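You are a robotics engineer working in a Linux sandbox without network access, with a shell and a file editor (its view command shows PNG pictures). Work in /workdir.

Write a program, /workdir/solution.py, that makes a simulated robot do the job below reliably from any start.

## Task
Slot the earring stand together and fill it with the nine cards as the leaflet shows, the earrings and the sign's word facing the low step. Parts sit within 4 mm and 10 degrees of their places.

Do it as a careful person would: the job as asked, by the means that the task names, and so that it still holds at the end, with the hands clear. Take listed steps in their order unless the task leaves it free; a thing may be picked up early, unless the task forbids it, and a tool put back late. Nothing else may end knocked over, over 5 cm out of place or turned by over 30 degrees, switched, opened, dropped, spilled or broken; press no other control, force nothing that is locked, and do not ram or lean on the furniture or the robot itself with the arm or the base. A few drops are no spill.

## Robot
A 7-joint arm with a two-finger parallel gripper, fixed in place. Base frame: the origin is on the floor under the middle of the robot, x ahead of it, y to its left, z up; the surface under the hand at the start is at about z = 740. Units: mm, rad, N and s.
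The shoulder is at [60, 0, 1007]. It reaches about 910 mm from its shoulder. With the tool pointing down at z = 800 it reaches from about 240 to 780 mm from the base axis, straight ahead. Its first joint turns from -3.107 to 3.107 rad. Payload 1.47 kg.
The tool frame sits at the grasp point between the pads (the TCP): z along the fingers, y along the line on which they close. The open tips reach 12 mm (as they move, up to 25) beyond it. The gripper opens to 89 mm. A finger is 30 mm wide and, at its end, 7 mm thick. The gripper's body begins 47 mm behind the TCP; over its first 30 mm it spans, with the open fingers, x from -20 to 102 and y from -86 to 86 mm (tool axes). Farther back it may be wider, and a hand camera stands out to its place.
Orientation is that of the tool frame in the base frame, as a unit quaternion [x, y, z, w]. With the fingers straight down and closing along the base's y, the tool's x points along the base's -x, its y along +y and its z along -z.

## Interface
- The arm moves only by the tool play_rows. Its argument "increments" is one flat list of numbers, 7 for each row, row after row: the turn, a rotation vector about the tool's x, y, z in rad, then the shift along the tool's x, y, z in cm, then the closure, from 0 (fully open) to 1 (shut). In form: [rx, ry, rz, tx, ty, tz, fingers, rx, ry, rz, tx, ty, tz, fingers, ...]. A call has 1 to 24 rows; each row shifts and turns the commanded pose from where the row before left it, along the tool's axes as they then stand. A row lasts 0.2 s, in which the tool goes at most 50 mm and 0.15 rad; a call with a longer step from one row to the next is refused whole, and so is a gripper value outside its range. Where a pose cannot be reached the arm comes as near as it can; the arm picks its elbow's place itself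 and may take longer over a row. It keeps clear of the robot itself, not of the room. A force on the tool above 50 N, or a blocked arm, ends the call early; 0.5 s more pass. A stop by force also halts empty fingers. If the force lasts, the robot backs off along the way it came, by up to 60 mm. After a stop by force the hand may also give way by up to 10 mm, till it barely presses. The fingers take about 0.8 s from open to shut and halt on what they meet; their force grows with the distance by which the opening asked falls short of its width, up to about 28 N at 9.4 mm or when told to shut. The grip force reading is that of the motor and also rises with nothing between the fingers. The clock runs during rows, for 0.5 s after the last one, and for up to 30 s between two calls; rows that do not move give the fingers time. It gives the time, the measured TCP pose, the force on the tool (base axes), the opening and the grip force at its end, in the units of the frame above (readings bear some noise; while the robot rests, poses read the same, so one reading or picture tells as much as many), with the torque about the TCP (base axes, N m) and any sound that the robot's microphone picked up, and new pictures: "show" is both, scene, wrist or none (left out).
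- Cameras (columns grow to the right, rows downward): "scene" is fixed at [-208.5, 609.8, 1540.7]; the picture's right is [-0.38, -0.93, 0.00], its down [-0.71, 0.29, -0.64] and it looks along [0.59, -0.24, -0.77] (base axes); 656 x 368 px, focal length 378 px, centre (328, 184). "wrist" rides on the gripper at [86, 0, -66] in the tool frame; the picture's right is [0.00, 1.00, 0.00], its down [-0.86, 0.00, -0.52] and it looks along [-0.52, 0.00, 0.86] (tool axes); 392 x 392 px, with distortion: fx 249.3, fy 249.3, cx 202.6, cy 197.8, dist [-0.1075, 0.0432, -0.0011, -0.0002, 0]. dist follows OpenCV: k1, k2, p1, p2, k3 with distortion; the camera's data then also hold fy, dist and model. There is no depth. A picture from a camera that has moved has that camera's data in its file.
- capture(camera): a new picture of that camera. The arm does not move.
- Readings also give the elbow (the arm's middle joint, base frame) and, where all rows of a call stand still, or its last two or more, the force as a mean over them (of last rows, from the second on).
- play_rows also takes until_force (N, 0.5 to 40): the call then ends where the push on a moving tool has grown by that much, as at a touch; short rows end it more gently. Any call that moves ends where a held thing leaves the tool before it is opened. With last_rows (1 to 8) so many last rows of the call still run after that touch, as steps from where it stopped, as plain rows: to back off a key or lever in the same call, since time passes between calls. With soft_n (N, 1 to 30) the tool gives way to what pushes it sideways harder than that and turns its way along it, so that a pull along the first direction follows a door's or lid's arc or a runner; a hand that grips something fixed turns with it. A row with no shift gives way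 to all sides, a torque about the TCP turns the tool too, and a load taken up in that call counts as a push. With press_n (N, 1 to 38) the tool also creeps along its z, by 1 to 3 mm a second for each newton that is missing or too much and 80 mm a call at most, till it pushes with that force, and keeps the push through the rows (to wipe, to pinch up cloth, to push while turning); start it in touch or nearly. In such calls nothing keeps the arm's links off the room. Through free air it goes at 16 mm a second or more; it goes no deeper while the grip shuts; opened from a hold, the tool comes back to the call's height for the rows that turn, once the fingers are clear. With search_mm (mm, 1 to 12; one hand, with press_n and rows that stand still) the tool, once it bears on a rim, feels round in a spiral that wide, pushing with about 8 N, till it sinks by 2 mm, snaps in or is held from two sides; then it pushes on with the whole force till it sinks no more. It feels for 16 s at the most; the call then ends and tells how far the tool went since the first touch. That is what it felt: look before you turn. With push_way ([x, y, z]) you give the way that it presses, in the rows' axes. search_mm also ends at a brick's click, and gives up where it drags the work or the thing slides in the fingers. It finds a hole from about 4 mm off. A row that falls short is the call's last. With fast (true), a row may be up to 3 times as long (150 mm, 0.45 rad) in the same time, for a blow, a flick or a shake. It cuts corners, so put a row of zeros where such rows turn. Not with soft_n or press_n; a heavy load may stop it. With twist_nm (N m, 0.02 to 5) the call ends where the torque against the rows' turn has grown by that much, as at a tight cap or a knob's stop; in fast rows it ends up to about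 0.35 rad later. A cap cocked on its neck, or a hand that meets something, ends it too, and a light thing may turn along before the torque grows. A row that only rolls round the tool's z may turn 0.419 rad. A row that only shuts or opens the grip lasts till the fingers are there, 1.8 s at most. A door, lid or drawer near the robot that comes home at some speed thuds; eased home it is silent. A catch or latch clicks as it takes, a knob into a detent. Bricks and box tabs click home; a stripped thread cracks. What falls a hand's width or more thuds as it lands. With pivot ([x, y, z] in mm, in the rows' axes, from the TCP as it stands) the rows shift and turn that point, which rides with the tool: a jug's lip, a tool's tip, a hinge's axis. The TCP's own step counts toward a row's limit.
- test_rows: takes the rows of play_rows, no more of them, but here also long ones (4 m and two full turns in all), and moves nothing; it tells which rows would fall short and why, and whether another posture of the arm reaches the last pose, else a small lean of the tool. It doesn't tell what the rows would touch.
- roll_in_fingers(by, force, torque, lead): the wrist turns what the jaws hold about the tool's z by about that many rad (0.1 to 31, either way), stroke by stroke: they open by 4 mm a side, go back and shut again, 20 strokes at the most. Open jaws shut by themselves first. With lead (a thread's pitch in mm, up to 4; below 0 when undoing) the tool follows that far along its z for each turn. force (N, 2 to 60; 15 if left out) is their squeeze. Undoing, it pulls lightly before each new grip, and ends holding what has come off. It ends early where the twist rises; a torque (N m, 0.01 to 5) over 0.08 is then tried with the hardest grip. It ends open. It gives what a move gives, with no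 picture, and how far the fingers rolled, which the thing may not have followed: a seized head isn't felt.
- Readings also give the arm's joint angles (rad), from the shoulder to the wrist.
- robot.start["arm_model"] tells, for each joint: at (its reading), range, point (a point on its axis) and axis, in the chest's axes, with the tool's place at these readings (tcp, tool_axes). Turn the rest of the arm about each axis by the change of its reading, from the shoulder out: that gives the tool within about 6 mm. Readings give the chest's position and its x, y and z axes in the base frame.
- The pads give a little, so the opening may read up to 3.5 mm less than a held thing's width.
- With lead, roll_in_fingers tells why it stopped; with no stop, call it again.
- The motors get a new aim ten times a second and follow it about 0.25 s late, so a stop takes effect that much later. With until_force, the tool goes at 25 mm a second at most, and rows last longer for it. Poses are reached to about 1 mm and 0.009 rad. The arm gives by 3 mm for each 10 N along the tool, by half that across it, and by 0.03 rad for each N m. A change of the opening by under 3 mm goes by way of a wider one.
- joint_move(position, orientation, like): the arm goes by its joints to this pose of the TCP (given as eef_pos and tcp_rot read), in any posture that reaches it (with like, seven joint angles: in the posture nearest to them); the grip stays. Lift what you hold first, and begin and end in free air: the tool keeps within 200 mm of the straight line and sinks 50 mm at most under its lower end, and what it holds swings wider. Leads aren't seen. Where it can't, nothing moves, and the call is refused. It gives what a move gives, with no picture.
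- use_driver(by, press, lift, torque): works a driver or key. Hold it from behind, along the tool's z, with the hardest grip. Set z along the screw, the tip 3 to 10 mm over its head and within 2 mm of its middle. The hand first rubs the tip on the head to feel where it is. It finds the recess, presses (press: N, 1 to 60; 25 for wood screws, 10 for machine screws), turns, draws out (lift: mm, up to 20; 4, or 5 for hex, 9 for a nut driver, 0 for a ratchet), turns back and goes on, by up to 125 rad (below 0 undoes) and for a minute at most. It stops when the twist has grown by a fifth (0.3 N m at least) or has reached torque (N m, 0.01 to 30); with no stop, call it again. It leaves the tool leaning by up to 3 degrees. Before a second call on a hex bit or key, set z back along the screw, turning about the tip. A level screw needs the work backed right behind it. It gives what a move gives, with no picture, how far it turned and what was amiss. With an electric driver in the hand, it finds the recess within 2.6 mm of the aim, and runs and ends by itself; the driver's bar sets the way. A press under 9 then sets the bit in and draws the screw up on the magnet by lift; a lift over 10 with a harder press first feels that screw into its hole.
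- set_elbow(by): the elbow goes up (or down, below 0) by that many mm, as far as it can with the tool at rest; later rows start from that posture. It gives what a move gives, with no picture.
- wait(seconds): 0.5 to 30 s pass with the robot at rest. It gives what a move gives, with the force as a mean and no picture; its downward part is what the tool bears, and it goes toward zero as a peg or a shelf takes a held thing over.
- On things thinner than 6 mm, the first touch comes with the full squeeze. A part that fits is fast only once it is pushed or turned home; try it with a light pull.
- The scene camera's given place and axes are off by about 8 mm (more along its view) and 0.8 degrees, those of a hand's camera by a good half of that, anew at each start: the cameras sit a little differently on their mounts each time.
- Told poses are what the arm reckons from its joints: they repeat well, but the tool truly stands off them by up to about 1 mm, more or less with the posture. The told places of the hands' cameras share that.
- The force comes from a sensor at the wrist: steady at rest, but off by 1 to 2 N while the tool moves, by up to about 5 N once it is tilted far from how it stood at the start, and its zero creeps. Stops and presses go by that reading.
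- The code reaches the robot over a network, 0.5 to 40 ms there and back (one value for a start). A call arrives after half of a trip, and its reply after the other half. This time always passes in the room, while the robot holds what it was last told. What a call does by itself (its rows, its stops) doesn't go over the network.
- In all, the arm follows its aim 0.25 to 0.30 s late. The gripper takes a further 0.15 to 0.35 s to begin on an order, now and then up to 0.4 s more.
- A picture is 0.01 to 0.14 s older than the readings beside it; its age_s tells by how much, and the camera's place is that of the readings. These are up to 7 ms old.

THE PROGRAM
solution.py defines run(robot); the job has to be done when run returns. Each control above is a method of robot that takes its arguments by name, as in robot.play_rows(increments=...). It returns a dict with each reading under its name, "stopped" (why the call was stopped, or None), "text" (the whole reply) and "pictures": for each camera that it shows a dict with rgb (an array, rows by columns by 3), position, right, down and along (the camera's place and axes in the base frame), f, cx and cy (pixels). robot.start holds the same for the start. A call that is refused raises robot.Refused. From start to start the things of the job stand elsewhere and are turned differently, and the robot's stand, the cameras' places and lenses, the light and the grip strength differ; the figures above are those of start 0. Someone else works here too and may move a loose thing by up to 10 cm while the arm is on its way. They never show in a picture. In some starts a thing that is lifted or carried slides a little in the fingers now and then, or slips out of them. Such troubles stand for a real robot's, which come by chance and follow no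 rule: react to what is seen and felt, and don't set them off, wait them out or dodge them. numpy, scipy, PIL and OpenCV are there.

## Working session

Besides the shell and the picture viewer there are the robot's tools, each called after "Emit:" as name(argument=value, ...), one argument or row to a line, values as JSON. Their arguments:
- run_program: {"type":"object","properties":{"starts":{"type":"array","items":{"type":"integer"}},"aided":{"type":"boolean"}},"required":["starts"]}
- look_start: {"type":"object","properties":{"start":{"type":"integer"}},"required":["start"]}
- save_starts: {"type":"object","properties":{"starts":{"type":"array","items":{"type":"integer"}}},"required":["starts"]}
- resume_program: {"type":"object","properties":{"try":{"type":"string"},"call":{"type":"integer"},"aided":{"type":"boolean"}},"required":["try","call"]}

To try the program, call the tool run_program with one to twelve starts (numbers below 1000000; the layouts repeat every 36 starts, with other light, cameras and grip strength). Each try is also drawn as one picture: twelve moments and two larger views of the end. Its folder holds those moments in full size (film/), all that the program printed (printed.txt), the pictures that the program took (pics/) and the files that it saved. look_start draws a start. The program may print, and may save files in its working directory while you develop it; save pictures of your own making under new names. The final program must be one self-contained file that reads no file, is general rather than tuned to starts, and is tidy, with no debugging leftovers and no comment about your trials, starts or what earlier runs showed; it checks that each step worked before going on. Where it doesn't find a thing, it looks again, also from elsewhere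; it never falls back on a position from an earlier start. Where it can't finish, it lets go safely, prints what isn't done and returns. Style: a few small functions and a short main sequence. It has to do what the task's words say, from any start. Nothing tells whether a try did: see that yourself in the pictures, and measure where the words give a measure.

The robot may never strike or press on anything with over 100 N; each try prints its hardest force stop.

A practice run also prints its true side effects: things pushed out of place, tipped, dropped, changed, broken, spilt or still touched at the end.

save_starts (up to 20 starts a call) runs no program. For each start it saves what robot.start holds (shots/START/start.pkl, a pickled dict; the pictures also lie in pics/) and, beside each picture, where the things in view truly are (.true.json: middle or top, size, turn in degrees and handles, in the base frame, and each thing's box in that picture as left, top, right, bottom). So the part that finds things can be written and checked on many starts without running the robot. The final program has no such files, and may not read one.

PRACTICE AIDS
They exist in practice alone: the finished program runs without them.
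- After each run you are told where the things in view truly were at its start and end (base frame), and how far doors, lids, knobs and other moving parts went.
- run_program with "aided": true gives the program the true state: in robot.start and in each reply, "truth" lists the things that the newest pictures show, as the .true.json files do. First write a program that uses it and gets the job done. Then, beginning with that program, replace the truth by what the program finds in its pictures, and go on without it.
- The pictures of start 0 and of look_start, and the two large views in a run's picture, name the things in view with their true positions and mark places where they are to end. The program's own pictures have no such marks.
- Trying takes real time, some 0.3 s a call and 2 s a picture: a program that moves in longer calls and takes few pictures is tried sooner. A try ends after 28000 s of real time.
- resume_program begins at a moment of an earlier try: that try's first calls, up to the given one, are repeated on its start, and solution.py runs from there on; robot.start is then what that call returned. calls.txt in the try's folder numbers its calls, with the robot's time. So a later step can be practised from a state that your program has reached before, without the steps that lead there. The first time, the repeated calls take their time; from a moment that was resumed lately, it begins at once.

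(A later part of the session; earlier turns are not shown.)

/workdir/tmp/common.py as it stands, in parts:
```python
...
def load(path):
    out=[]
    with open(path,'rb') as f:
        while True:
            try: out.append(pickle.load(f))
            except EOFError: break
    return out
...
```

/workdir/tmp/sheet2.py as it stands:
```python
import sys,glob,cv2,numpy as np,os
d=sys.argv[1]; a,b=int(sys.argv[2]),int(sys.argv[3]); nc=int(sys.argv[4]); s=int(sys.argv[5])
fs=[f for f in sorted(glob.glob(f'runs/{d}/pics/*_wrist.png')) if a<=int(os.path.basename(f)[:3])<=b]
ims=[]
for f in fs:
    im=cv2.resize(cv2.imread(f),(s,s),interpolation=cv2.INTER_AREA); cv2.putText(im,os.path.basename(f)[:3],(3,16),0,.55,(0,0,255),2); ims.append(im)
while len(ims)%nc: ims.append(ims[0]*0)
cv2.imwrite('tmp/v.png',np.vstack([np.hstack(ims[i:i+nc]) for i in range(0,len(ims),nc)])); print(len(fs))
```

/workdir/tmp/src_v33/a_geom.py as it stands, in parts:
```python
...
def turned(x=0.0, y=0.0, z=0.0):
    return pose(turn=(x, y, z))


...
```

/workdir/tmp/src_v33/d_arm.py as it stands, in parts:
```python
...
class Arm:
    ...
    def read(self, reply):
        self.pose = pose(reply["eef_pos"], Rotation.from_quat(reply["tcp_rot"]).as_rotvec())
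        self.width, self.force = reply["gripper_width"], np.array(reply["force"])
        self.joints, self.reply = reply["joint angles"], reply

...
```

Emit:
run_program(
  starts=[210,211,212,213,214,215,216,217,218,219,220,221],
)

```text
start 210: the program ran to its end; ended at 1127 s after 454 calls; force stops 0; side effects: none; picture: runs/052_start210/film.png
truly, at the start (base frame, mm): stepped side middle [618.0, 5.0, 847.0], turned -90.0 degrees; stepped side middle [618.0, -85.0, 847.0], turned -90.0 degrees; slotted rail middle [650.0, -165.0, 759.0], turned -161.0 degrees; red disc earring card middle [464.0, 455.0, 786.0], turned -90.0 degrees; teal disc earring card middle [519.0, 393.0, 786.0], turned -90.0 degrees; yellow disc earring card middle [409.0, 517.0, 786.0], turned -90.0 degrees; slotted rail middle [409.0, -17.0, 761.0], turned 121.0 degrees; teal drop earring card middle [519.0, 517.0, 786.0], turned -90.0 degrees; yellow drop earring card middle [409.0, 393.0, 786.0], turned -90.0 degrees; red drop earring card middle [464.0, 393.0, 786.0], turned -90.0 degrees; slotted rail middle [513.0, -40.0, 761.0], turned -90.0 degrees; yellow bar earring card middle [409.0, 455.0, 786.0], turned -90.0 degrees; red bar earring card middle [464.0, 517.0, 786.0], turned -90.0 degrees; teal bar earring card middle [519.0, 455.0, 786.0], turned -90.0 degrees; earrings sign middle [630.0, 445.0, 773.0], turned -90.0 degrees
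truly, at the end (base frame, mm): stepped side middle [564.0, 290.0, 851.0], turned -90.0 degrees; stepped side middle [565.0, 120.0, 851.0], turned -90.0 degrees; slotted rail middle [511.0, 204.0, 795.0], turned -90.0 degrees; red disc earring card middle [507.0, 258.0, 824.0], turned -90.0 degrees; teal disc earring card middle [512.0, 204.0, 824.0], turned -90.0 degrees; yellow disc earring card middle [512.0, 151.0, 824.0], turned -90.0 degrees; slotted rail middle [555.0, 205.0, 829.0], turned 90.0 degrees; teal drop earring card middle [549.0, 259.0, 857.0], turned -90.0 degrees; yellow drop earring card middle [549.0, 205.0, 857.0], turned -90.0 degrees; red drop earring card middle [549.0, 151.0, 857.0], turned -90.0 degrees; slotted rail middle [599.0, 205.0, 863.0], turned -90.0 degrees; yellow bar earring card middle [593.0, 260.0, 891.0], turned -90.0 degrees; red bar earring card middle [593.0, 206.0, 891.0], turned -90.0 degrees; teal bar earring card middle [593.0, 152.0, 891.0], turned -90.0 degrees; earrings sign middle [628.0, 205.0, 941.0], turned -90.0 degrees; earring stand base middle [565.0, 205.0, 761.0], turned -90.0 degrees
red disc: it slipped out
red disc: there is no room to grip it
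red disc: it slipped out
red disc: it slipped out
red disc: it slipped out
The stand is complete.

start 211: the program ran to its end; ended at 1281 s after 515 calls; force stops 0; side effects: none; picture: runs/052_start211/film.png
truly, at the start (base frame, mm): stepped side middle [575.0, 370.0, 847.0], turned -45.0 degrees; stepped side middle [639.0, 306.0, 847.0], turned -45.0 degrees; slotted rail middle [476.0, 105.0, 752.0], turned 142.0 degrees; red disc earring card middle [148.0, 579.0, 786.0], turned -45.0 degrees; teal disc earring card middle [231.0, 574.0, 786.0], turned -45.0 degrees; yellow disc earring card middle [65.0, 584.0, 786.0], turned -45.0 degrees; slotted rail middle [494.0, 226.0, 761.0], turned -45.0 degrees; teal drop earring card middle [143.0, 662.0, 786.0], turned -45.0 degrees; yellow drop earring card middle [153.0, 496.0, 786.0], turned -45.0 degrees; red drop earring card middle [192.0, 535.0, 786.0], turned -45.0 degrees; slotted rail middle [532.0, 264.0, 761.0], turned -45.0 degrees; yellow bar earring card middle [109.0, 540.0, 786.0], turned -45.0 degrees; red bar earring card middle [104.0, 623.0, 786.0], turned -45.0 degrees; teal bar earring card middle [187.0, 618.0, 786.0], turned -45.0 degrees; earrings sign middle [272.0, 689.0, 773.0], turned -45.0 degrees; earring stand board middle [378.0, 456.0, 753.0], turned -45.0 degrees
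truly, at the end (base frame, mm): stepped side middle [336.0, 533.0, 851.0], turned -45.0 degrees; stepped side middle [456.0, 413.0, 851.0], turned -45.0 degrees; slotted rail middle [420.0, 498.0, 863.0], turned -45.0 degrees; red disc earring card middle [315.0, 469.0, 823.0], turned -45.0 degrees; teal disc earring card middle [353.0, 431.0, 823.0], turned -45.0 degrees; yellow disc earring card middle [391.0, 394.0, 823.0], turned -45.0 degrees; slotted rail middle [389.0, 466.0, 829.0], turned -45.0 degrees; teal drop earring card middle [346.0, 500.0, 857.0], turned -45.0 degrees; yellow drop earring card middle [384.0, 462.0, 857.0], turned -45.0 degrees; red drop earring card middle [425.0, 425.0, 858.0], turned -45.0 degrees; slotted rail middle [358.0, 436.0, 795.0], turned -45.0 degrees; yellow bar earring card middle [377.0, 532.0, 891.0], turned -45.0 degrees; red bar earring card middle [415.0, 494.0, 891.0], turned -45.0 degrees; teal bar earring card middle [454.0, 455.0, 891.0], turned -45.0 degrees; earrings sign middle [441.0, 519.0, 941.0], turned -45.0 degrees; earring stand base middle [396.0, 474.0, 761.0], turned -45.0 degrees
middle rail: it has been moved
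red disc: it slipped out
red drop: it slipped out
red drop: it slipped out
red drop: it slipped out
The stand is complete.

start 212: the program ran to its end; ended at 2196 s after 816 calls; force stops 0; side effects: none; picture: runs/052_start212/film.png
truly, at the start (base frame, mm): stepped side middle [469.0, 405.0, 847.0], turned -45.0 degrees; stepped side middle [532.0, 342.0, 847.0], turned -45.0 degrees; slotted rail middle [284.0, 248.0, 758.0], turned 126.0 degrees; red disc earring card middle [42.0, 615.0, 786.0], turned -45.0 degrees; teal disc earring card middle [125.0, 610.0, 786.0], turned -45.0 degrees; yellow disc earring card middle [-41.0, 620.0, 786.0], turned -45.0 degrees; slotted rail middle [320.0, 315.0, 761.0], turned 135.0 degrees; teal drop earring card middle [37.0, 697.0, 786.0], turned -45.0 degrees; yellow drop earring card middle [47.0, 532.0, 786.0], turned -45.0 degrees; red drop earring card middle [86.0, 571.0, 786.0], turned -45.0 degrees; slotted rail middle [426.0, 299.0, 761.0], turned -45.0 degrees; yellow bar earring card middle [3.0, 576.0, 786.0], turned -45.0 degrees; red bar earring card middle [-2.0, 658.0, 786.0], turned -45.0 degrees; teal bar earring card middle [81.0, 653.0, 786.0], turned -45.0 degrees; earrings sign middle [166.0, 725.0, 773.0], turned -45.0 degrees; earring stand board middle [272.0, 491.0, 753.0], turned -45.0 degrees
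truly, at the end (base frame, mm): stepped side middle [230.0, 569.0, 851.0], turned -45.0 degrees; stepped side middle [350.0, 449.0, 851.0], turned -45.0 degrees; slotted rail middle [314.0, 533.0, 863.0], turned 135.0 degrees; red disc earring card middle [210.0, 504.0, 823.0], turned -45.0 degrees; teal disc earring card middle [249.0, 466.0, 823.0], turned -45.0 degrees; yellow disc earring card middle [287.0, 428.0, 823.0], turned -45.0 degrees; slotted rail middle [253.0, 471.0, 795.0], turned 135.0 degrees; teal drop earring card middle [241.0, 536.0, 857.0], turned -45.0 degrees; yellow drop earring card middle [278.0, 498.0, 857.0], turned -45.0 degrees; red drop earring card middle [316.0, 460.0, 857.0], turned -45.0 degrees; slotted rail middle [283.0, 502.0, 829.0], turned -45.0 degrees; yellow bar earring card middle [272.0, 567.0, 891.0], turned -45.0 degrees; red bar earring card middle [310.0, 529.0, 891.0], turned -45.0 degrees; teal bar earring card middle [348.0, 491.0, 891.0], turned -45.0 degrees; earrings sign middle [335.0, 554.0, 941.0], turned -45.0 degrees; earring stand base middle [290.0, 509.0, 761.0], turned -45.0 degrees
yellow disc: it slipped out
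yellow disc: it was not found
teal disc: it slipped out
teal disc: it was not found
yellow disc: it was not seen
yellow disc: it was not found
yellow disc: it was not found
yellow disc: the fingers missed it
The stand is complete.

start 213: the program ran to its end; ended at 1067 s after 448 calls; force stops 0; side effects: none; picture: runs/052_start213/film.png
truly, at the start (base frame, mm): stepped side middle [504.0, 441.0, 847.0], turned -45.0 degrees; stepped side middle [568.0, 377.0, 847.0], turned -45.0 degrees; slotted rail middle [385.0, 258.0, 761.0], turned -45.0 degrees; red disc earring card middle [77.0, 650.0, 786.0], turned -45.0 degrees; teal disc earring card middle [160.0, 645.0, 786.0], turned -45.0 degrees; yellow disc earring card middle [-5.0, 655.0, 786.0], turned -45.0 degrees; slotted rail middle [424.0, 296.0, 761.0], turned -45.0 degrees; teal drop earring card middle [72.0, 733.0, 786.0], turned -45.0 degrees; yellow drop earring card middle [82.0, 567.0, 786.0], turned -45.0 degrees; red drop earring card middle [121.0, 606.0, 786.0], turned -45.0 degrees; slotted rail middle [462.0, 334.0, 761.0], turned -45.0 degrees; yellow bar earring card middle [38.0, 611.0, 786.0], turned -45.0 degrees; red bar earring card middle [33.0, 694.0, 786.0], turned -45.0 degrees; teal bar earring card middle [116.0, 689.0, 786.0], turned -45.0 degrees; earrings sign middle [202.0, 760.0, 773.0], turned -45.0 degrees
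truly, at the end (base frame, mm): stepped side middle [265.0, 604.0, 851.0], turned -45.0 degrees; stepped side middle [385.0, 484.0, 851.0], turned -45.0 degrees; slotted rail middle [350.0, 569.0, 863.0], turned -45.0 degrees; red disc earring card middle [245.0, 541.0, 823.0], turned -45.0 degrees; teal disc earring card middle [283.0, 502.0, 823.0], turned -45.0 degrees; yellow disc earring card middle [322.0, 464.0, 823.0], turned -45.0 degrees; slotted rail middle [319.0, 537.0, 829.0], turned -45.0 degrees; teal drop earring card middle [276.0, 571.0, 857.0], turned -45.0 degrees; yellow drop earring card middle [315.0, 532.0, 857.0], turned -45.0 degrees; red drop earring card middle [352.0, 495.0, 857.0], turned -45.0 degrees; slotted rail middle [288.0, 507.0, 795.0], turned -45.0 degrees; yellow bar earring card middle [307.0, 603.0, 891.0], turned -45.0 degrees; red bar earring card middle [345.0, 565.0, 891.0], turned -45.0 degrees; teal bar earring card middle [384.0, 526.0, 891.0], turned -45.0 degrees; earrings sign middle [370.0, 590.0, 941.0], turned -45.0 degrees; earring stand base middle [325.0, 544.0, 761.0], turned -45.0 degrees
teal bar: it slipped out
teal bar: it slipped out
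The stand is complete.

start 214: the program ran to its end; ended at 869 s after 372 calls; force stops 0; side effects: none; picture: runs/052_start214/film.png
truly, at the start (base frame, mm): stepped side middle [568.0, -45.0, 847.0], turned -90.0 degrees; stepped side middle [568.0, -135.0, 847.0], turned -90.0 degrees; slotted rail middle [353.0, -17.0, 761.0], turned 95.0 degrees; red disc earring card middle [414.0, 405.0, 786.0], turned -90.0 degrees; teal disc earring card middle [469.0, 343.0, 786.0], turned -90.0 degrees; yellow disc earring card middle [359.0, 467.0, 786.0], turned -90.0 degrees; slotted rail middle [410.0, -70.0, 761.0], turned -86.0 degrees; teal drop earring card middle [469.0, 467.0, 786.0], turned -90.0 degrees; yellow drop earring card middle [359.0, 343.0, 786.0], turned -90.0 degrees; red drop earring card middle [414.0, 343.0, 786.0], turned -90.0 degrees; slotted rail middle [463.0, -90.0, 761.0], turned -90.0 degrees; yellow bar earring card middle [359.0, 405.0, 786.0], turned -90.0 degrees; red bar earring card middle [414.0, 467.0, 786.0], turned -90.0 degrees; teal bar earring card middle [469.0, 405.0, 786.0], turned -90.0 degrees; earrings sign middle [580.0, 395.0, 773.0], turned -90.0 degrees; earring stand base middle [515.0, 155.0, 761.0], turned -90.0 degrees
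truly, at the end (base frame, mm): stepped side middle [514.0, 240.0, 851.0], turned -90.0 degrees; stepped side middle [514.0, 70.0, 851.0], turned -90.0 degrees; slotted rail middle [461.0, 155.0, 795.0], turned 90.0 degrees; red disc earring card middle [455.0, 208.0, 823.0], turned -90.0 degrees; teal disc earring card middle [462.0, 155.0, 824.0], turned -90.0 degrees; yellow disc earring card middle [462.0, 101.0, 824.0], turned -90.0 degrees; slotted rail middle [549.0, 155.0, 863.0], turned -90.0 degrees; teal drop earring card middle [500.0, 209.0, 858.0], turned -90.0 degrees; yellow drop earring card middle [498.0, 156.0, 857.0], turned -90.0 degrees; red drop earring card middle [499.0, 101.0, 857.0], turned -90.0 degrees; slotted rail middle [505.0, 155.0, 829.0], turned -90.0 degrees; yellow bar earring card middle [543.0, 209.0, 891.0], turned -90.0 degrees; red bar earring card middle [543.0, 156.0, 891.0], turned -90.0 degrees; teal bar earring card middle [543.0, 101.0, 891.0], turned -90.0 degrees; earrings sign middle [578.0, 155.0, 941.0], turned -90.0 degrees; earring stand base middle [515.0, 155.0, 761.0], turned -90.0 degrees
yellow drop: it slipped out
yellow drop: it slipped out
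The stand is complete.

start 215: the program ran to its end; ended at 792 s after 342 calls; force stops 0; side effects: none; picture: runs/052_start215/film.png
truly, at the start (base frame, mm): stepped side middle [469.0, 334.0, 847.0], turned -45.0 degrees; stepped side middle [532.0, 271.0, 847.0], turned -45.0 degrees; slotted rail middle [194.0, 382.0, 761.0], turned -44.0 degrees; red disc earring card middle [42.0, 544.0, 786.0], turned -45.0 degrees; teal disc earring card middle [125.0, 539.0, 786.0], turned -45.0 degrees; yellow disc earring card middle [-41.0, 549.0, 786.0], turned -45.0 degrees; slotted rail middle [388.0, 190.0, 761.0], turned -45.0 degrees; teal drop earring card middle [37.0, 626.0, 786.0], turned -45.0 degrees; yellow drop earring card middle [47.0, 461.0, 786.0], turned -45.0 degrees; red drop earring card middle [86.0, 500.0, 786.0], turned -45.0 degrees; slotted rail middle [426.0, 228.0, 761.0], turned -45.0 degrees; yellow bar earring card middle [3.0, 505.0, 786.0], turned -45.0 degrees; red bar earring card middle [-2.0, 588.0, 786.0], turned -45.0 degrees; teal bar earring card middle [81.0, 583.0, 786.0], turned -45.0 degrees; earrings sign middle [166.0, 654.0, 773.0], turned -45.0 degrees; earring stand base middle [290.0, 438.0, 761.0], turned -45.0 degrees
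truly, at the end (base frame, mm): stepped side middle [230.0, 499.0, 851.0], turned -45.0 degrees; stepped side middle [351.0, 379.0, 851.0], turned -45.0 degrees; slotted rail middle [315.0, 464.0, 863.0], turned -45.0 degrees; red disc earring card middle [211.0, 436.0, 823.0], turned -45.0 degrees; teal disc earring card middle [249.0, 397.0, 823.0], turned -45.0 degrees; yellow disc earring card middle [287.0, 360.0, 823.0], turned -45.0 degrees; slotted rail middle [284.0, 433.0, 829.0], turned -45.0 degrees; teal drop earring card middle [242.0, 466.0, 857.0], turned -45.0 degrees; yellow drop earring card middle [280.0, 428.0, 857.0], turned -45.0 degrees; red drop earring card middle [317.0, 391.0, 857.0], turned -45.0 degrees; slotted rail middle [253.0, 402.0, 795.0], turned -45.0 degrees; yellow bar earring card middle [272.0, 498.0, 891.0], turned -45.0 degrees; red bar earring card middle [311.0, 459.0, 891.0], turned -45.0 degrees; teal bar earring card middle [349.0, 421.0, 891.0], turned -45.0 degrees; earrings sign middle [336.0, 484.0, 941.0], turned -45.0 degrees; earring stand base middle [290.0, 439.0, 761.0], turned -45.0 degrees
right side: it slipped out
The stand is complete.

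start 216: the program ran to its end; ended at 845 s after 372 calls; force stops 0; side effects: none; picture: runs/052_start216/film.png
truly, at the start (base frame, mm): stepped side middle [575.0, 370.0, 847.0], turned -45.0 degrees; stepped side middle [639.0, 306.0, 847.0], turned -45.0 degrees; slotted rail middle [405.0, 197.0, 758.0], turned 143.0 degrees; red disc earring card middle [148.0, 579.0, 786.0], turned -45.0 degrees; teal disc earring card middle [231.0, 574.0, 786.0], turned -45.0 degrees; yellow disc earring card middle [65.0, 584.0, 786.0], turned -45.0 degrees; slotted rail middle [494.0, 226.0, 761.0], turned -45.0 degrees; teal drop earring card middle [143.0, 662.0, 786.0], turned -45.0 degrees; yellow drop earring card middle [153.0, 496.0, 786.0], turned -45.0 degrees; red drop earring card middle [192.0, 535.0, 786.0], turned -45.0 degrees; slotted rail middle [529.0, 387.0, 761.0], turned 35.0 degrees; yellow bar earring card middle [109.0, 540.0, 786.0], turned -45.0 degrees; red bar earring card middle [104.0, 623.0, 786.0], turned -45.0 degrees; teal bar earring card middle [187.0, 618.0, 786.0], turned -45.0 degrees; earrings sign middle [272.0, 689.0, 773.0], turned -45.0 degrees; earring stand base middle [396.0, 474.0, 761.0], turned -45.0 degrees
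truly, at the end (base frame, mm): stepped side middle [336.0, 534.0, 851.0], turned -45.0 degrees; stepped side middle [456.0, 414.0, 851.0], turned -45.0 degrees; slotted rail middle [389.0, 468.0, 829.0], turned 135.0 degrees; red disc earring card middle [316.0, 470.0, 823.0], turned -45.0 degrees; teal disc earring card middle [355.0, 432.0, 823.0], turned -45.0 degrees; yellow disc earring card middle [393.0, 394.0, 823.0], turned -45.0 degrees; slotted rail middle [359.0, 436.0, 795.0], turned -45.0 degrees; teal drop earring card middle [347.0, 502.0, 857.0], turned -45.0 degrees; yellow drop earring card middle [385.0, 463.0, 857.0], turned -45.0 degrees; red drop earring card middle [423.0, 425.0, 857.0], turned -45.0 degrees; slotted rail middle [421.0, 499.0, 863.0], turned 135.0 degrees; yellow bar earring card middle [378.0, 532.0, 891.0], turned -45.0 degrees; red bar earring card middle [416.0, 495.0, 891.0], turned -45.0 degrees; teal bar earring card middle [454.0, 457.0, 891.0], turned -45.0 degrees; earrings sign middle [441.0, 520.0, 941.0], turned -45.0 degrees; earring stand base middle [396.0, 474.0, 761.0], turned -45.0 degrees
teal bar: it slipped out
teal bar: it slipped out
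The stand is complete.

start 217: the program ran to its end; ended at 929 s after 390 calls; force stops 0; side effects: none; picture: runs/052_start217/film.png
truly, at the start (base frame, mm): stepped side middle [610.0, 405.0, 847.0], turned -45.0 degrees; stepped side middle [674.0, 342.0, 847.0], turned -45.0 degrees; slotted rail middle [491.0, 223.0, 761.0], turned -45.0 degrees; red disc earring card middle [183.0, 615.0, 786.0], turned -45.0 degrees; teal disc earring card middle [266.0, 610.0, 786.0], turned -45.0 degrees; yellow disc earring card middle [101.0, 620.0, 786.0], turned -45.0 degrees; slotted rail middle [712.0, 261.0, 749.0], turned -135.0 degrees; teal drop earring card middle [178.0, 697.0, 786.0], turned -45.0 degrees; yellow drop earring card middle [188.0, 532.0, 786.0], turned -45.0 degrees; red drop earring card middle [227.0, 571.0, 786.0], turned -45.0 degrees; slotted rail middle [568.0, 299.0, 761.0], turned -45.0 degrees; yellow bar earring card middle [144.0, 576.0, 786.0], turned -45.0 degrees; red bar earring card middle [139.0, 658.0, 786.0], turned -45.0 degrees; teal bar earring card middle [222.0, 653.0, 786.0], turned -45.0 degrees; earrings sign middle [308.0, 725.0, 773.0], turned -45.0 degrees
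truly, at the end (base frame, mm): stepped side middle [371.0, 569.0, 851.0], turned -45.0 degrees; stepped side middle [491.0, 449.0, 851.0], turned -45.0 degrees; slotted rail middle [424.0, 503.0, 829.0], turned -45.0 degrees; red disc earring card middle [351.0, 505.0, 823.0], turned -45.0 degrees; teal disc earring card middle [389.0, 467.0, 823.0], turned -45.0 degrees; yellow disc earring card middle [427.0, 429.0, 823.0], turned -45.0 degrees; slotted rail middle [455.0, 534.0, 863.0], turned -45.0 degrees; teal drop earring card middle [381.0, 536.0, 857.0], turned -45.0 degrees; yellow drop earring card middle [420.0, 498.0, 857.0], turned -45.0 degrees; red drop earring card middle [458.0, 460.0, 857.0], turned -45.0 degrees; slotted rail middle [393.0, 471.0, 795.0], turned -45.0 degrees; yellow bar earring card middle [413.0, 569.0, 892.0], turned -45.0 degrees; red bar earring card middle [452.0, 531.0, 892.0], turned -45.0 degrees; teal bar earring card middle [488.0, 492.0, 891.0], turned -45.0 degrees; earrings sign middle [475.0, 555.0, 941.0], turned -45.0 degrees; earring stand base middle [431.0, 509.0, 761.0], turned -45.0 degrees
low rail: it has been moved
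yellow disc: it slipped out
The stand is complete.

start 218: the program ran to its end; ended at 675 s after 297 calls; force stops 0; side effects: none; picture: runs/052_start218/film.png
truly, at the start (base frame, mm): stepped side middle [618.0, 5.0, 847.0], turned -90.0 degrees; stepped side middle [618.0, -85.0, 847.0], turned -90.0 degrees; slotted rail middle [361.0, 90.0, 749.0], turned 92.0 degrees; red disc earring card middle [464.0, 455.0, 786.0], turned -90.0 degrees; teal disc earring card middle [519.0, 393.0, 786.0], turned -90.0 degrees; yellow disc earring card middle [409.0, 517.0, 786.0], turned -90.0 degrees; slotted rail middle [439.0, -19.0, 761.0], turned 71.0 degrees; teal drop earring card middle [519.0, 517.0, 786.0], turned -90.0 degrees; yellow drop earring card middle [409.0, 393.0, 786.0], turned -90.0 degrees; red drop earring card middle [464.0, 393.0, 786.0], turned -90.0 degrees; slotted rail middle [513.0, -40.0, 761.0], turned -90.0 degrees; yellow bar earring card middle [409.0, 455.0, 786.0], turned -90.0 degrees; red bar earring card middle [464.0, 517.0, 786.0], turned -90.0 degrees; teal bar earring card middle [519.0, 455.0, 786.0], turned -90.0 degrees; earrings sign middle [630.0, 445.0, 773.0], turned -90.0 degrees; earring stand board middle [540.0, 205.0, 753.0], turned -90.0 degrees
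truly, at the end (base frame, mm): stepped side middle [565.0, 290.0, 851.0], turned -90.0 degrees; stepped side middle [565.0, 120.0, 851.0], turned -90.0 degrees; slotted rail middle [600.0, 205.0, 863.0], turned 90.0 degrees; red disc earring card middle [505.0, 258.0, 823.0], turned -90.0 degrees; teal disc earring card middle [505.0, 204.0, 823.0], turned -90.0 degrees; yellow disc earring card middle [505.0, 150.0, 823.0], turned -90.0 degrees; slotted rail middle [511.0, 204.0, 795.0], turned 90.0 degrees; teal drop earring card middle [549.0, 259.0, 857.0], turned -90.0 degrees; yellow drop earring card middle [549.0, 205.0, 857.0], turned -90.0 degrees; red drop earring card middle [549.0, 151.0, 857.0], turned -90.0 degrees; slotted rail middle [556.0, 205.0, 829.0], turned -90.0 degrees; yellow bar earring card middle [594.0, 259.0, 891.0], turned -90.0 degrees; red bar earring card middle [594.0, 205.0, 891.0], turned -90.0 degrees; teal bar earring card middle [594.0, 151.0, 891.0], turned -90.0 degrees; earrings sign middle [629.0, 205.0, 941.0], turned -90.0 degrees; earring stand base middle [565.0, 205.0, 761.0], turned -90.0 degrees
top rail: it slipped out
The stand is complete.

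start 219: the program ran to its end; ended at 559 s after 252 calls; force stops 0; side effects: none; picture: runs/052_start219/film.png
truly, at the start (base frame, mm): stepped side middle [504.0, 370.0, 847.0], turned -45.0 degrees; stepped side middle [568.0, 306.0, 847.0], turned -45.0 degrees; slotted rail middle [351.0, 223.0, 761.0], turned -54.0 degrees; red disc earring card middle [77.0, 579.0, 786.0], turned -45.0 degrees; teal disc earring card middle [160.0, 574.0, 786.0], turned -45.0 degrees; yellow disc earring card middle [-5.0, 584.0, 786.0], turned -45.0 degrees; slotted rail middle [624.0, 301.0, 761.0], turned -144.0 degrees; teal drop earring card middle [72.0, 662.0, 786.0], turned -45.0 degrees; yellow drop earring card middle [82.0, 496.0, 786.0], turned -45.0 degrees; red drop earring card middle [121.0, 535.0, 786.0], turned -45.0 degrees; slotted rail middle [462.0, 264.0, 761.0], turned -45.0 degrees; yellow bar earring card middle [38.0, 540.0, 786.0], turned -45.0 degrees; red bar earring card middle [33.0, 623.0, 786.0], turned -45.0 degrees; teal bar earring card middle [116.0, 618.0, 786.0], turned -45.0 degrees; earrings sign middle [202.0, 689.0, 773.0], turned -45.0 degrees; earring stand base middle [325.0, 474.0, 761.0], turned -45.0 degrees
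truly, at the end (base frame, mm): stepped side middle [265.0, 534.0, 851.0], turned -45.0 degrees; stepped side middle [385.0, 414.0, 851.0], turned -45.0 degrees; slotted rail middle [288.0, 436.0, 795.0], turned -45.0 degrees; red disc earring card middle [246.0, 470.0, 823.0], turned -45.0 degrees; teal disc earring card middle [284.0, 432.0, 823.0], turned -45.0 degrees; yellow disc earring card middle [322.0, 394.0, 823.0], turned -45.0 degrees; slotted rail middle [350.0, 499.0, 863.0], turned -45.0 degrees; teal drop earring card middle [276.0, 501.0, 857.0], turned -45.0 degrees; yellow drop earring card middle [315.0, 463.0, 857.0], turned -45.0 degrees; red drop earring card middle [352.0, 425.0, 857.0], turned -45.0 degrees; slotted rail middle [319.0, 468.0, 829.0], turned -45.0 degrees; yellow bar earring card middle [307.0, 533.0, 891.0], turned -45.0 degrees; red bar earring card middle [345.0, 495.0, 891.0], turned -45.0 degrees; teal bar earring card middle [384.0, 456.0, 891.0], turned -45.0 degrees; earrings sign middle [370.0, 519.0, 941.0], turned -45.0 degrees; earring stand base middle [325.0, 474.0, 761.0], turned -45.0 degrees
The stand is complete.

start 220: the program ran to its end; ended at 696 s after 299 calls; force stops 0; side effects: none; picture: runs/052_start220/film.png
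truly, at the start (base frame, mm): stepped side middle [575.0, 370.0, 847.0], turned -45.0 degrees; stepped side middle [639.0, 306.0, 847.0], turned -45.0 degrees; slotted rail middle [379.0, 286.0, 761.0], turned -41.0 degrees; red disc earring card middle [148.0, 579.0, 786.0], turned -45.0 degrees; teal disc earring card middle [231.0, 574.0, 786.0], turned -45.0 degrees; yellow disc earring card middle [65.0, 584.0, 786.0], turned -45.0 degrees; slotted rail middle [519.0, 242.0, 761.0], turned 149.0 degrees; teal drop earring card middle [143.0, 662.0, 786.0], turned -45.0 degrees; yellow drop earring card middle [153.0, 496.0, 786.0], turned -45.0 degrees; red drop earring card middle [192.0, 535.0, 786.0], turned -45.0 degrees; slotted rail middle [639.0, 359.0, 761.0], turned -132.0 degrees; yellow bar earring card middle [109.0, 540.0, 786.0], turned -45.0 degrees; red bar earring card middle [104.0, 623.0, 786.0], turned -45.0 degrees; teal bar earring card middle [187.0, 618.0, 786.0], turned -45.0 degrees; earrings sign middle [272.0, 689.0, 773.0], turned -45.0 degrees
truly, at the end (base frame, mm): stepped side middle [336.0, 534.0, 851.0], turned -45.0 degrees; stepped side middle [456.0, 413.0, 851.0], turned -45.0 degrees; slotted rail middle [358.0, 436.0, 795.0], turned -45.0 degrees; red disc earring card middle [316.0, 469.0, 823.0], turned -45.0 degrees; teal disc earring card middle [354.0, 431.0, 823.0], turned -45.0 degrees; yellow disc earring card middle [392.0, 393.0, 823.0], turned -45.0 degrees; slotted rail middle [389.0, 467.0, 829.0], turned 135.0 degrees; teal drop earring card middle [347.0, 500.0, 857.0], turned -45.0 degrees; yellow drop earring card middle [385.0, 462.0, 857.0], turned -45.0 degrees; red drop earring card middle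 [423.0, 423.0, 857.0], turned -45.0 degrees; slotted rail middle [420.0, 498.0, 863.0], turned 135.0 degrees; yellow bar earring card middle [379.0, 533.0, 892.0], turned -45.0 degrees; red bar earring card middle [417.0, 495.0, 892.0], turned -45.0 degrees; teal bar earring card middle [454.0, 455.0, 891.0], turned -45.0 degrees; earrings sign middle [441.0, 519.0, 941.0], turned -45.0 degrees; earring stand base middle [396.0, 474.0, 761.0], turned -45.0 degrees
low rail: it has been moved
The stand is complete.

start 221: the program ran to its end; ended at 666 s after 295 calls; force stops 0; side effects: none; picture: runs/052_start221/film.png
truly, at the start (base frame, mm): stepped side middle [618.0, 5.0, 847.0], turned -90.0 degrees; stepped side middle [618.0, -85.0, 847.0], turned -90.0 degrees; slotted rail middle [380.0, 59.0, 760.0], turned -99.0 degrees; red disc earring card middle [464.0, 455.0, 786.0], turned -90.0 degrees; teal disc earring card middle [519.0, 393.0, 786.0], turned -90.0 degrees; yellow disc earring card middle [409.0, 517.0, 786.0], turned -90.0 degrees; slotted rail middle [483.0, -145.0, 761.0], turned 175.0 degrees; teal drop earring card middle [519.0, 517.0, 786.0], turned -90.0 degrees; yellow drop earring card middle [409.0, 393.0, 786.0], turned -90.0 degrees; red drop earring card middle [464.0, 393.0, 786.0], turned -90.0 degrees; slotted rail middle [684.0, 245.0, 761.0], turned 91.0 degrees; yellow bar earring card middle [409.0, 455.0, 786.0], turned -90.0 degrees; red bar earring card middle [464.0, 517.0, 786.0], turned -90.0 degrees; teal bar earring card middle [519.0, 455.0, 786.0], turned -90.0 degrees; earrings sign middle [630.0, 445.0, 773.0], turned -90.0 degrees; earring stand base middle [565.0, 205.0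, 761.0], turned -90.0 degrees
truly, at the end (base frame, mm): stepped side middle [564.0, 290.0, 851.0], turned -90.0 degrees; stepped side middle [564.0, 120.0, 851.0], turned -90.0 degrees; slotted rail middle [555.0, 205.0, 829.0], turned -90.0 degrees; red disc earring card middle [505.0, 258.0, 823.0], turned -90.0 degrees; teal disc earring card middle [505.0, 204.0, 823.0], turned -90.0 degrees; yellow disc earring card middle [505.0, 150.0, 823.0], turned -90.0 degrees; slotted rail middle [511.0, 204.0, 795.0], turned -90.0 degrees; teal drop earring card middle [549.0, 259.0, 857.0], turned -90.0 degrees; yellow drop earring card middle [549.0, 204.0, 857.0], turned -90.0 degrees; red drop earring card middle [549.0, 151.0, 857.0], turned -90.0 degrees; slotted rail middle [599.0, 204.0, 863.0], turned 90.0 degrees; yellow bar earring card middle [593.0, 259.0, 891.0], turned -90.0 degrees; red bar earring card middle [593.0, 204.0, 891.0], turned -90.0 degrees; teal bar earring card middle [593.0, 150.0, 891.0], turned -90.0 degrees; earrings sign middle [628.0, 205.0, 941.0], turned -90.0 degrees; earring stand base middle [565.0, 205.0, 761.0], turned -90.0 degrees
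The stand is complete.
```

```bash
cd /workdir; export OMP_NUM_THREADS=1; cat > tmp/t85.py <<'EOF'
exec(open('/workdir/tmp/common.py').read())
from collections import defaultdict
S=defaultdict(list)
for d in sorted(glob.glob('runs/04[1-8]_*'))+glob.glob('runs/05[01]_*'):
    if not os.path.exists(d+'/log.pkl'): continue
    seen=set()
    for n,k,r in load(d+'/log.pkl'):
        tr=r.get('truth') if n=='capture' else None
        for c in tr or []:
            if 'card' not in c['name']: continue
            for q in tr:
                dd=np.array(c['centre'])-q['centre']
                if 'rail' in q['name'] and q['centre'][2]>790 and q['tilt']<2 and 27<dd[2]<30 and c['tilt']<20:
                    l=turned(z=np.radians(c['yaw']))[:3,:3].T@dd
                    key=(c['name'],round(l[1]))
                    if abs(l[1])<9 and key not in seen: seen.add(key); S[round(l[1])].append(c['tilt'])
for k in sorted(S): print(k,len(S[k]),dict(zip(*[x.tolist() for x in np.unique(S[k],return_counts=True)])))
EOF
timeout 400 python tmp/t85.py; python - <<'EOF'
import json
t=json.load(open('/workdir/shots/0/pics/000_scene.true.json'))
print([k for k in t]); print([x for x in t['things'] if 'card' in x['name']][0]); print({k:t[k] for k in t if k!='things'})
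EOF
python tmp/sheet2.py 052_start214 130 330 9 200
```

```text
-8 1 {9: 1}
-7 45 {9: 44, 10: 1}
-6 98 {4: 2, 5: 6, 8: 1, 9: 89}
-5 32 {2: 5, 3: 7, 4: 16, 5: 3, 9: 1}
-4 49 {0: 11, 1: 17, 2: 15, 3: 5, 4: 1}
-3 22 {0: 16, 1: 6}
-2 2 {0: 1, 1: 1}
['time_s', 'things']
{'name': 'red disc earring card', 'centre': [148.0, 579.0, 786.0], 'size': [42.0, 7.0, 56.0], 'yaw': -45.0, 'tilt': 7, 'foot_top_z': [757.0, 814.0], 'box': [275, 269, 286, 295]}
{'time_s': 0.0}
36
```

View /workdir/tmp/v.png

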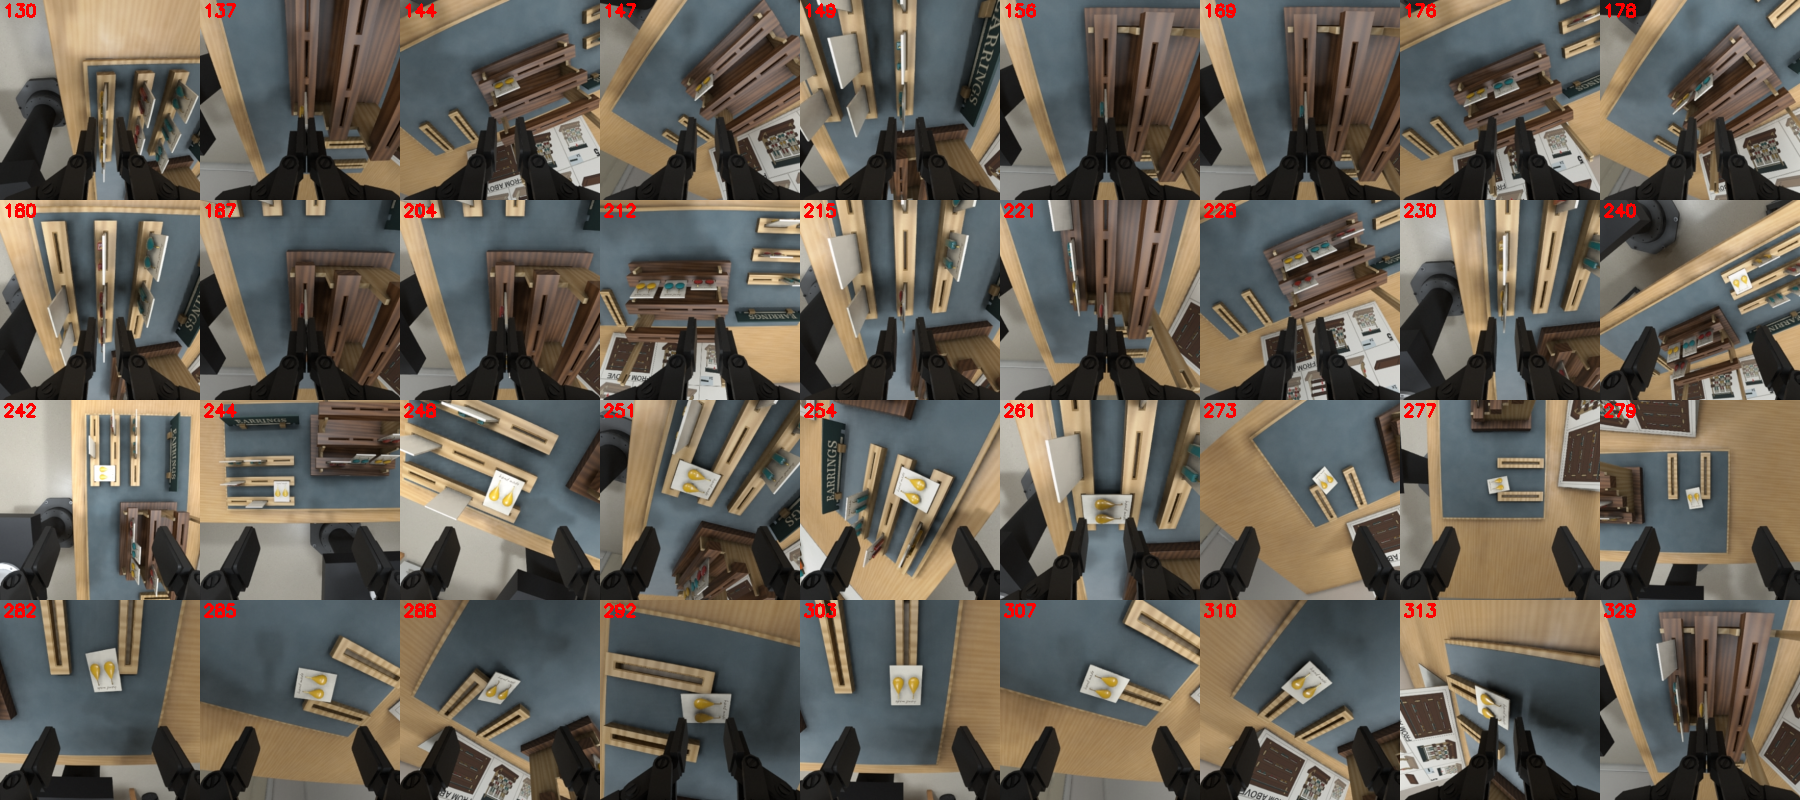

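```bash
cd /workdir && sed -n '15,24p;132,158p' src/a_geom.py | cut -c1-150; export OMP_NUM_THREADS=1; grep -h "check .* disc\|inserted .* disc" runs/04[48]_start17[0-7]/notes.txt runs/044_start16[0-9]/notes.txt | awk '{print $2,$3,$4,$5,$6,$7,$8,$9,$10,$11,$12}' | grep -v "^check" | cut -c1-70 | head -0; python - <<'EOF'
import cv2,numpy as np
fs=[('052_start214',137),('052_start214',156),('052_start214',169),('052_start214',221)]
ims=[cv2.resize(cv2.imread(f'/workdir/runs/{d}/pics/{i}_wrist.png')[60:300,110:290],None,fx=2.5,fy=2.5,interpolation=cv2.INTER_CUBIC) for d,i in fs]
cv2.imwrite('/workdir/tmp/v.png',np.hstack(ims))
EOF
sed -n '118,175p' runs/052_start214/calls.txt | awk '{printf "%s:%.1f%s ", $1, $2, ($4=="capture"?"c":"")}'
```

```text
LEAFLET = [["red disc", "teal disc", "yellow disc"],
           ["teal drop", "yellow drop", "red drop"],
           ["yellow bar", "red bar", "teal bar"]]
SIDE_X = 85.0
SEATS = [(-52.0, 22.0), (-8.0, 56.0), (36.0, 90.0)]
CARD_X = [-54.0, 0.0, 54.0]
POST_NOTCH = (64.8, 157.3)
TABLE, BOARD_THICKNESS = 740.0, 12.0



def flat_shape(columns, half, step, marks=(), extra=(), tone=(0, 0, 0)):
    """A shape made of adjoining upright columns (x0, x1, bottom, top)."""
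    under = [p for x0, x1, z, _ in columns for p in ((x0, z), (x1, z))]
    over = [p for x0, x1, _, z in columns for p in ((x0, z), (x1, z))]
    ring = under + over[::-1]
    outline = [p for p in ring if ring.count(p) == 1]
    boxes = [(x0, x1, -half, half, z0, z1) for x0, x1, z0, z1 in columns]
    return Shape([outline_edges(outline, half, step), *marks], boxes + list(extra), tone)


def notched(bottom, top, depth):
    xs = [-100, -SIDE_X - 3.4, -SIDE_X + 3.4, SIDE_X - 3.4, SIDE_X + 3.4, 100]
    return [(xs[i], xs[i + 1], bottom + depth * (i % 2), top) for i in range(5)]


BASE = flat_shape([(-110, 110, -18, 0)], 80, 6,
                  [rim_edges(x, 0, 0, 4.7, 51.7, 12) for x in (-SIDE_X, SIDE_X)])
SIDE = flat_shape([(-72, -64.4, 0, 27), (-64.4, -50, 0, 22), (-50, -39.6, -11.5, 22),
                   (-39.6, -25.5, -11.5, 27), (-25.5, -20.4, -11.5, 61), (-20.4, 4.4, -11.5, 56),
                   (4.4, 18.5, -11.5, 61), (18.5, 23.6, -11.5, 95), (23.6, 48.4, -11.5, 90),
                   (48.4, 50, -11.5, 95), (50, 55.8, 0, 95), (55.8, 62.4, 0, 173.5),
                   (62.4, 67.2, 0, 157.3), (67.2, 73.7, 0, 173.5)], 3, 6, tone=(0.4, 0, 1))
SIDE_FOOT = Shape([SIDE.edges[SIDE.edges[:, 0, 2] < 45]], SIDE.boxes, SIDE.tone)
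RAIL = flat_shape(notched(-9, 9, 6), 12, 6, [rim_edges(x, 0, 9, 22.9, 2.8, 6) for x in CARD_X])
SIGN = flat_shape(notched(0, 42, 8), 2, 6, tone=(-0.6, -1, 0))
CARD = flat_shape([(-21, 21, 0, 56)], 1, 3, extra=[(-19, 19, -6, -1, 13, 38)], tone=(1, 0, -0.8))
118:268.9c 119:273.4 120:273.4c 121:274.4 122:276.8 123:278.9 124:280.9 125:285.1 126:285.1c 127:287.0 128:288.9 129:290.4 130:292.3 131:297.1 132:299.4 133:300.9 134:302.3 135:304.1 136:306.0 137:310.8 138:310.8c 139:312.7 140:315.5 141:317.5 142:319.4 143:323.8 144:323.9c 145:327.1 146:327.1c 147:331.6 148:331.6c 149:332.6 150:335.0 151:336.9 152:338.9 153:343.3 154:343.3c 155:345.2 156:347.1 157:348.6 158:350.1 159:351.8 160:353.4 161:355.3 162:360.5 163:362.9 164:364.4 165:365.8 166:367.7 167:369.5 168:374.7 169:374.7c 170:376.6 171:378.8 172:380.4 173:382.7 174:384.6 175:386.6 
```

View /workdir/tmp/v.png

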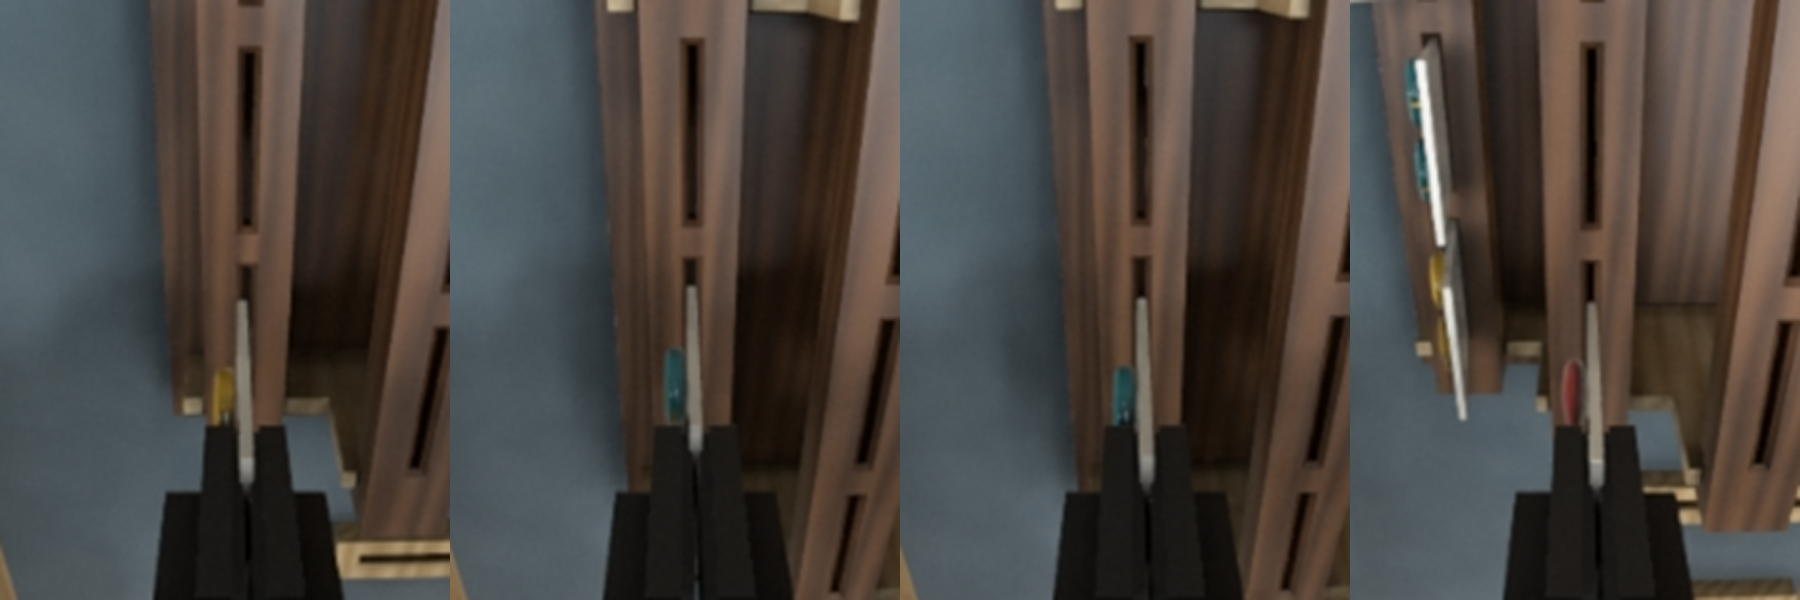

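```bash
cd /workdir && cmp solution.py runs/052_start221/solution.py && echo same; cat > tmp/meas2.py <<'EOF'
import numpy as np
# yaw, rails low/mid/top, cards in leaflet order
D={
210:(-90,[[511,204],[555,205],[599,205]],[[507,258],[512,204],[512,151],[549,259],[549,205],[549,151],[593,260],[593,206],[593,152]]),
211:(-45,[[358,436],[389,466],[420,498]],[[315,469],[353,431],[391,394],[346,500],[384,462],[425,425],[377,532],[415,494],[454,455]]),
212:(-45,[[253,471],[283,502],[314,533]],[[210,504],[249,466],[287,428],[241,536],[278,498],[316,460],[272,567],[310,529],[348,491]]),
213:(-45,[[288,507],[319,537],[350,569]],[[245,541],[283,502],[322,464],[276,571],[315,532],[352,495],[307,603],[345,565],[384,526]]),
214:(-90,[[461,155],[505,155],[549,155]],[[455,208],[462,155],[462,101],[500,209],[498,156],[499,101],[543,209],[543,156],[543,101]]),
215:(-45,[[253,402],[284,433],[315,464]],[[211,436],[249,397],[287,360],[242,466],[280,428],[317,391],[272,498],[311,459],[349,421]]),
216:(-45,[[359,436],[389,468],[421,499]],[[316,470],[355,432],[393,394],[347,502],[385,463],[423,425],[378,532],[416,495],[454,457]]),
217:(-45,[[393,471],[424,503],[455,534]],[[351,505],[389,467],[427,429],[381,536],[420,498],[458,460],[413,569],[452,531],[488,492]]),
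218:(-90,[[511,204],[556,205],[600,205]],[[505,258],[505,204],[505,150],[549,259],[549,205],[549,151],[594,259],[594,205],[594,151]]),
219:(-45,[[288,436],[319,468],[350,499]],[[246,470],[284,432],[322,394],[276,501],[315,463],[352,425],[307,533],[345,495],[384,456]]),
220:(-45,[[358,436],[389,467],[420,498]],[[316,469],[354,431],[392,393],[347,500],[385,462],[423,423],[379,533],[417,495],[454,455]]),
221:(-90,[[511,204],[555,205],[599,204]],[[505,258],[505,204],[505,150],[549,259],[549,204],[549,151],[593,259],[593,204],[593,150]]),
}
np.set_printoptions(precision=1,suppress=True,linewidth=200); A=[]
for s,(t,R,P) in D.items():
    t=np.radians(t); d=np.array(P,float)-np.repeat(R,3,0)
    x=d@[np.cos(t),np.sin(t)]-np.tile([-54,0,54],3); y=d@[-np.sin(t),np.cos(t)]+2.5
    print(s,'along',abs(x).max().round(1),'across',y); A+=list(y)
A=np.array(A); print(A[A<-2.5].mean(),A[A<-2.5].std())
EOF
python tmp/meas2.py; grep -n "#" solution.py | grep -v "# ----" | cut -c1-150; head -14 solution.py
```

```text
same
210 along 1.0 across [-1.5  3.5  3.5 -3.5 -3.5 -3.5 -3.5 -3.5 -3.5]
211 along 1.0 across [-4.6 -4.6 -3.9 -3.9 -3.9 -1.  -3.9 -3.9 -3.9]
212 along 1.0 across [-4.6 -3.9 -3.9 -3.2 -3.9 -3.9 -3.2 -3.2 -3.2]
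213 along 1.0 across [-3.9 -4.6 -3.9 -3.9 -3.9 -3.9 -3.9 -3.9 -3.9]
214 along 1.0 across [-3.5  3.5  3.5 -2.5 -4.5 -3.5 -3.5 -3.5 -3.5]
215 along 1.0 across [-3.2 -3.9 -3.2 -3.9 -3.9 -3.9 -3.9 -3.9 -3.9]
216 along 1.0 across [-3.9 -3.2 -3.2 -3.2 -3.9 -3.9 -4.6 -3.9 -3.9]
217 along 1.0 across [-3.2 -3.2 -3.2 -4.6 -3.9 -3.9 -2.4 -1.7 -3.9]
218 along 0.0 across [-3.5 -3.5 -3.5 -4.5 -4.5 -4.5 -3.5 -3.5 -3.5]
219 along 0.7 across [-3.2 -3.2 -3.2 -4.6 -3.9 -4.6 -3.9 -3.9 -3.9]
220 along 1.2 across [-3.9 -3.9 -3.9 -3.9 -3.9 -4.6 -1.7 -1.7 -3.9]
221 along 1.0 across [-3.5 -3.5 -3.5 -3.5 -3.5 -3.5 -3.5 -3.5 -3.5]
-3.7488943130759678 0.4033113811838145
14:# The leaflet's plan: one row for each rail from the low step up, left to right.
160:# The board's own frame lies on its mat, under the middle of the base as it is laid out.
552:# Above 1 an earring stands out from all else in the room, above 0.7 from its card.
803:# The table, and the room behind the board where the leaflet stands.
1332:GIVE = 0.5  # The arm yields outward as it pushes down.
1333:AFT = 1.0  # A side is aimed toward its post: a touch at the tongue's other end would swing it in the fingers.
1414:    if grip.lifts:  # A slanting pinch creeps off the edge unless the lift follows at once.
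"""Slot the earring stand together and fill it with the nine cards (mm, rad, N).

Every part is found by fitting its outline to the hand camera's pictures. Poses are
4x4 matrices in the base frame. A part's own x is its length, y its thickness, z up.
"""
import itertools
from dataclasses import dataclass, replace

import cv2
import numpy as np
from scipy.optimize import least_squares, linear_sum_assignment
from scipy.spatial.transform import Rotation

# The leaflet's plan: one row for each rail from the low step up, left to right.
```

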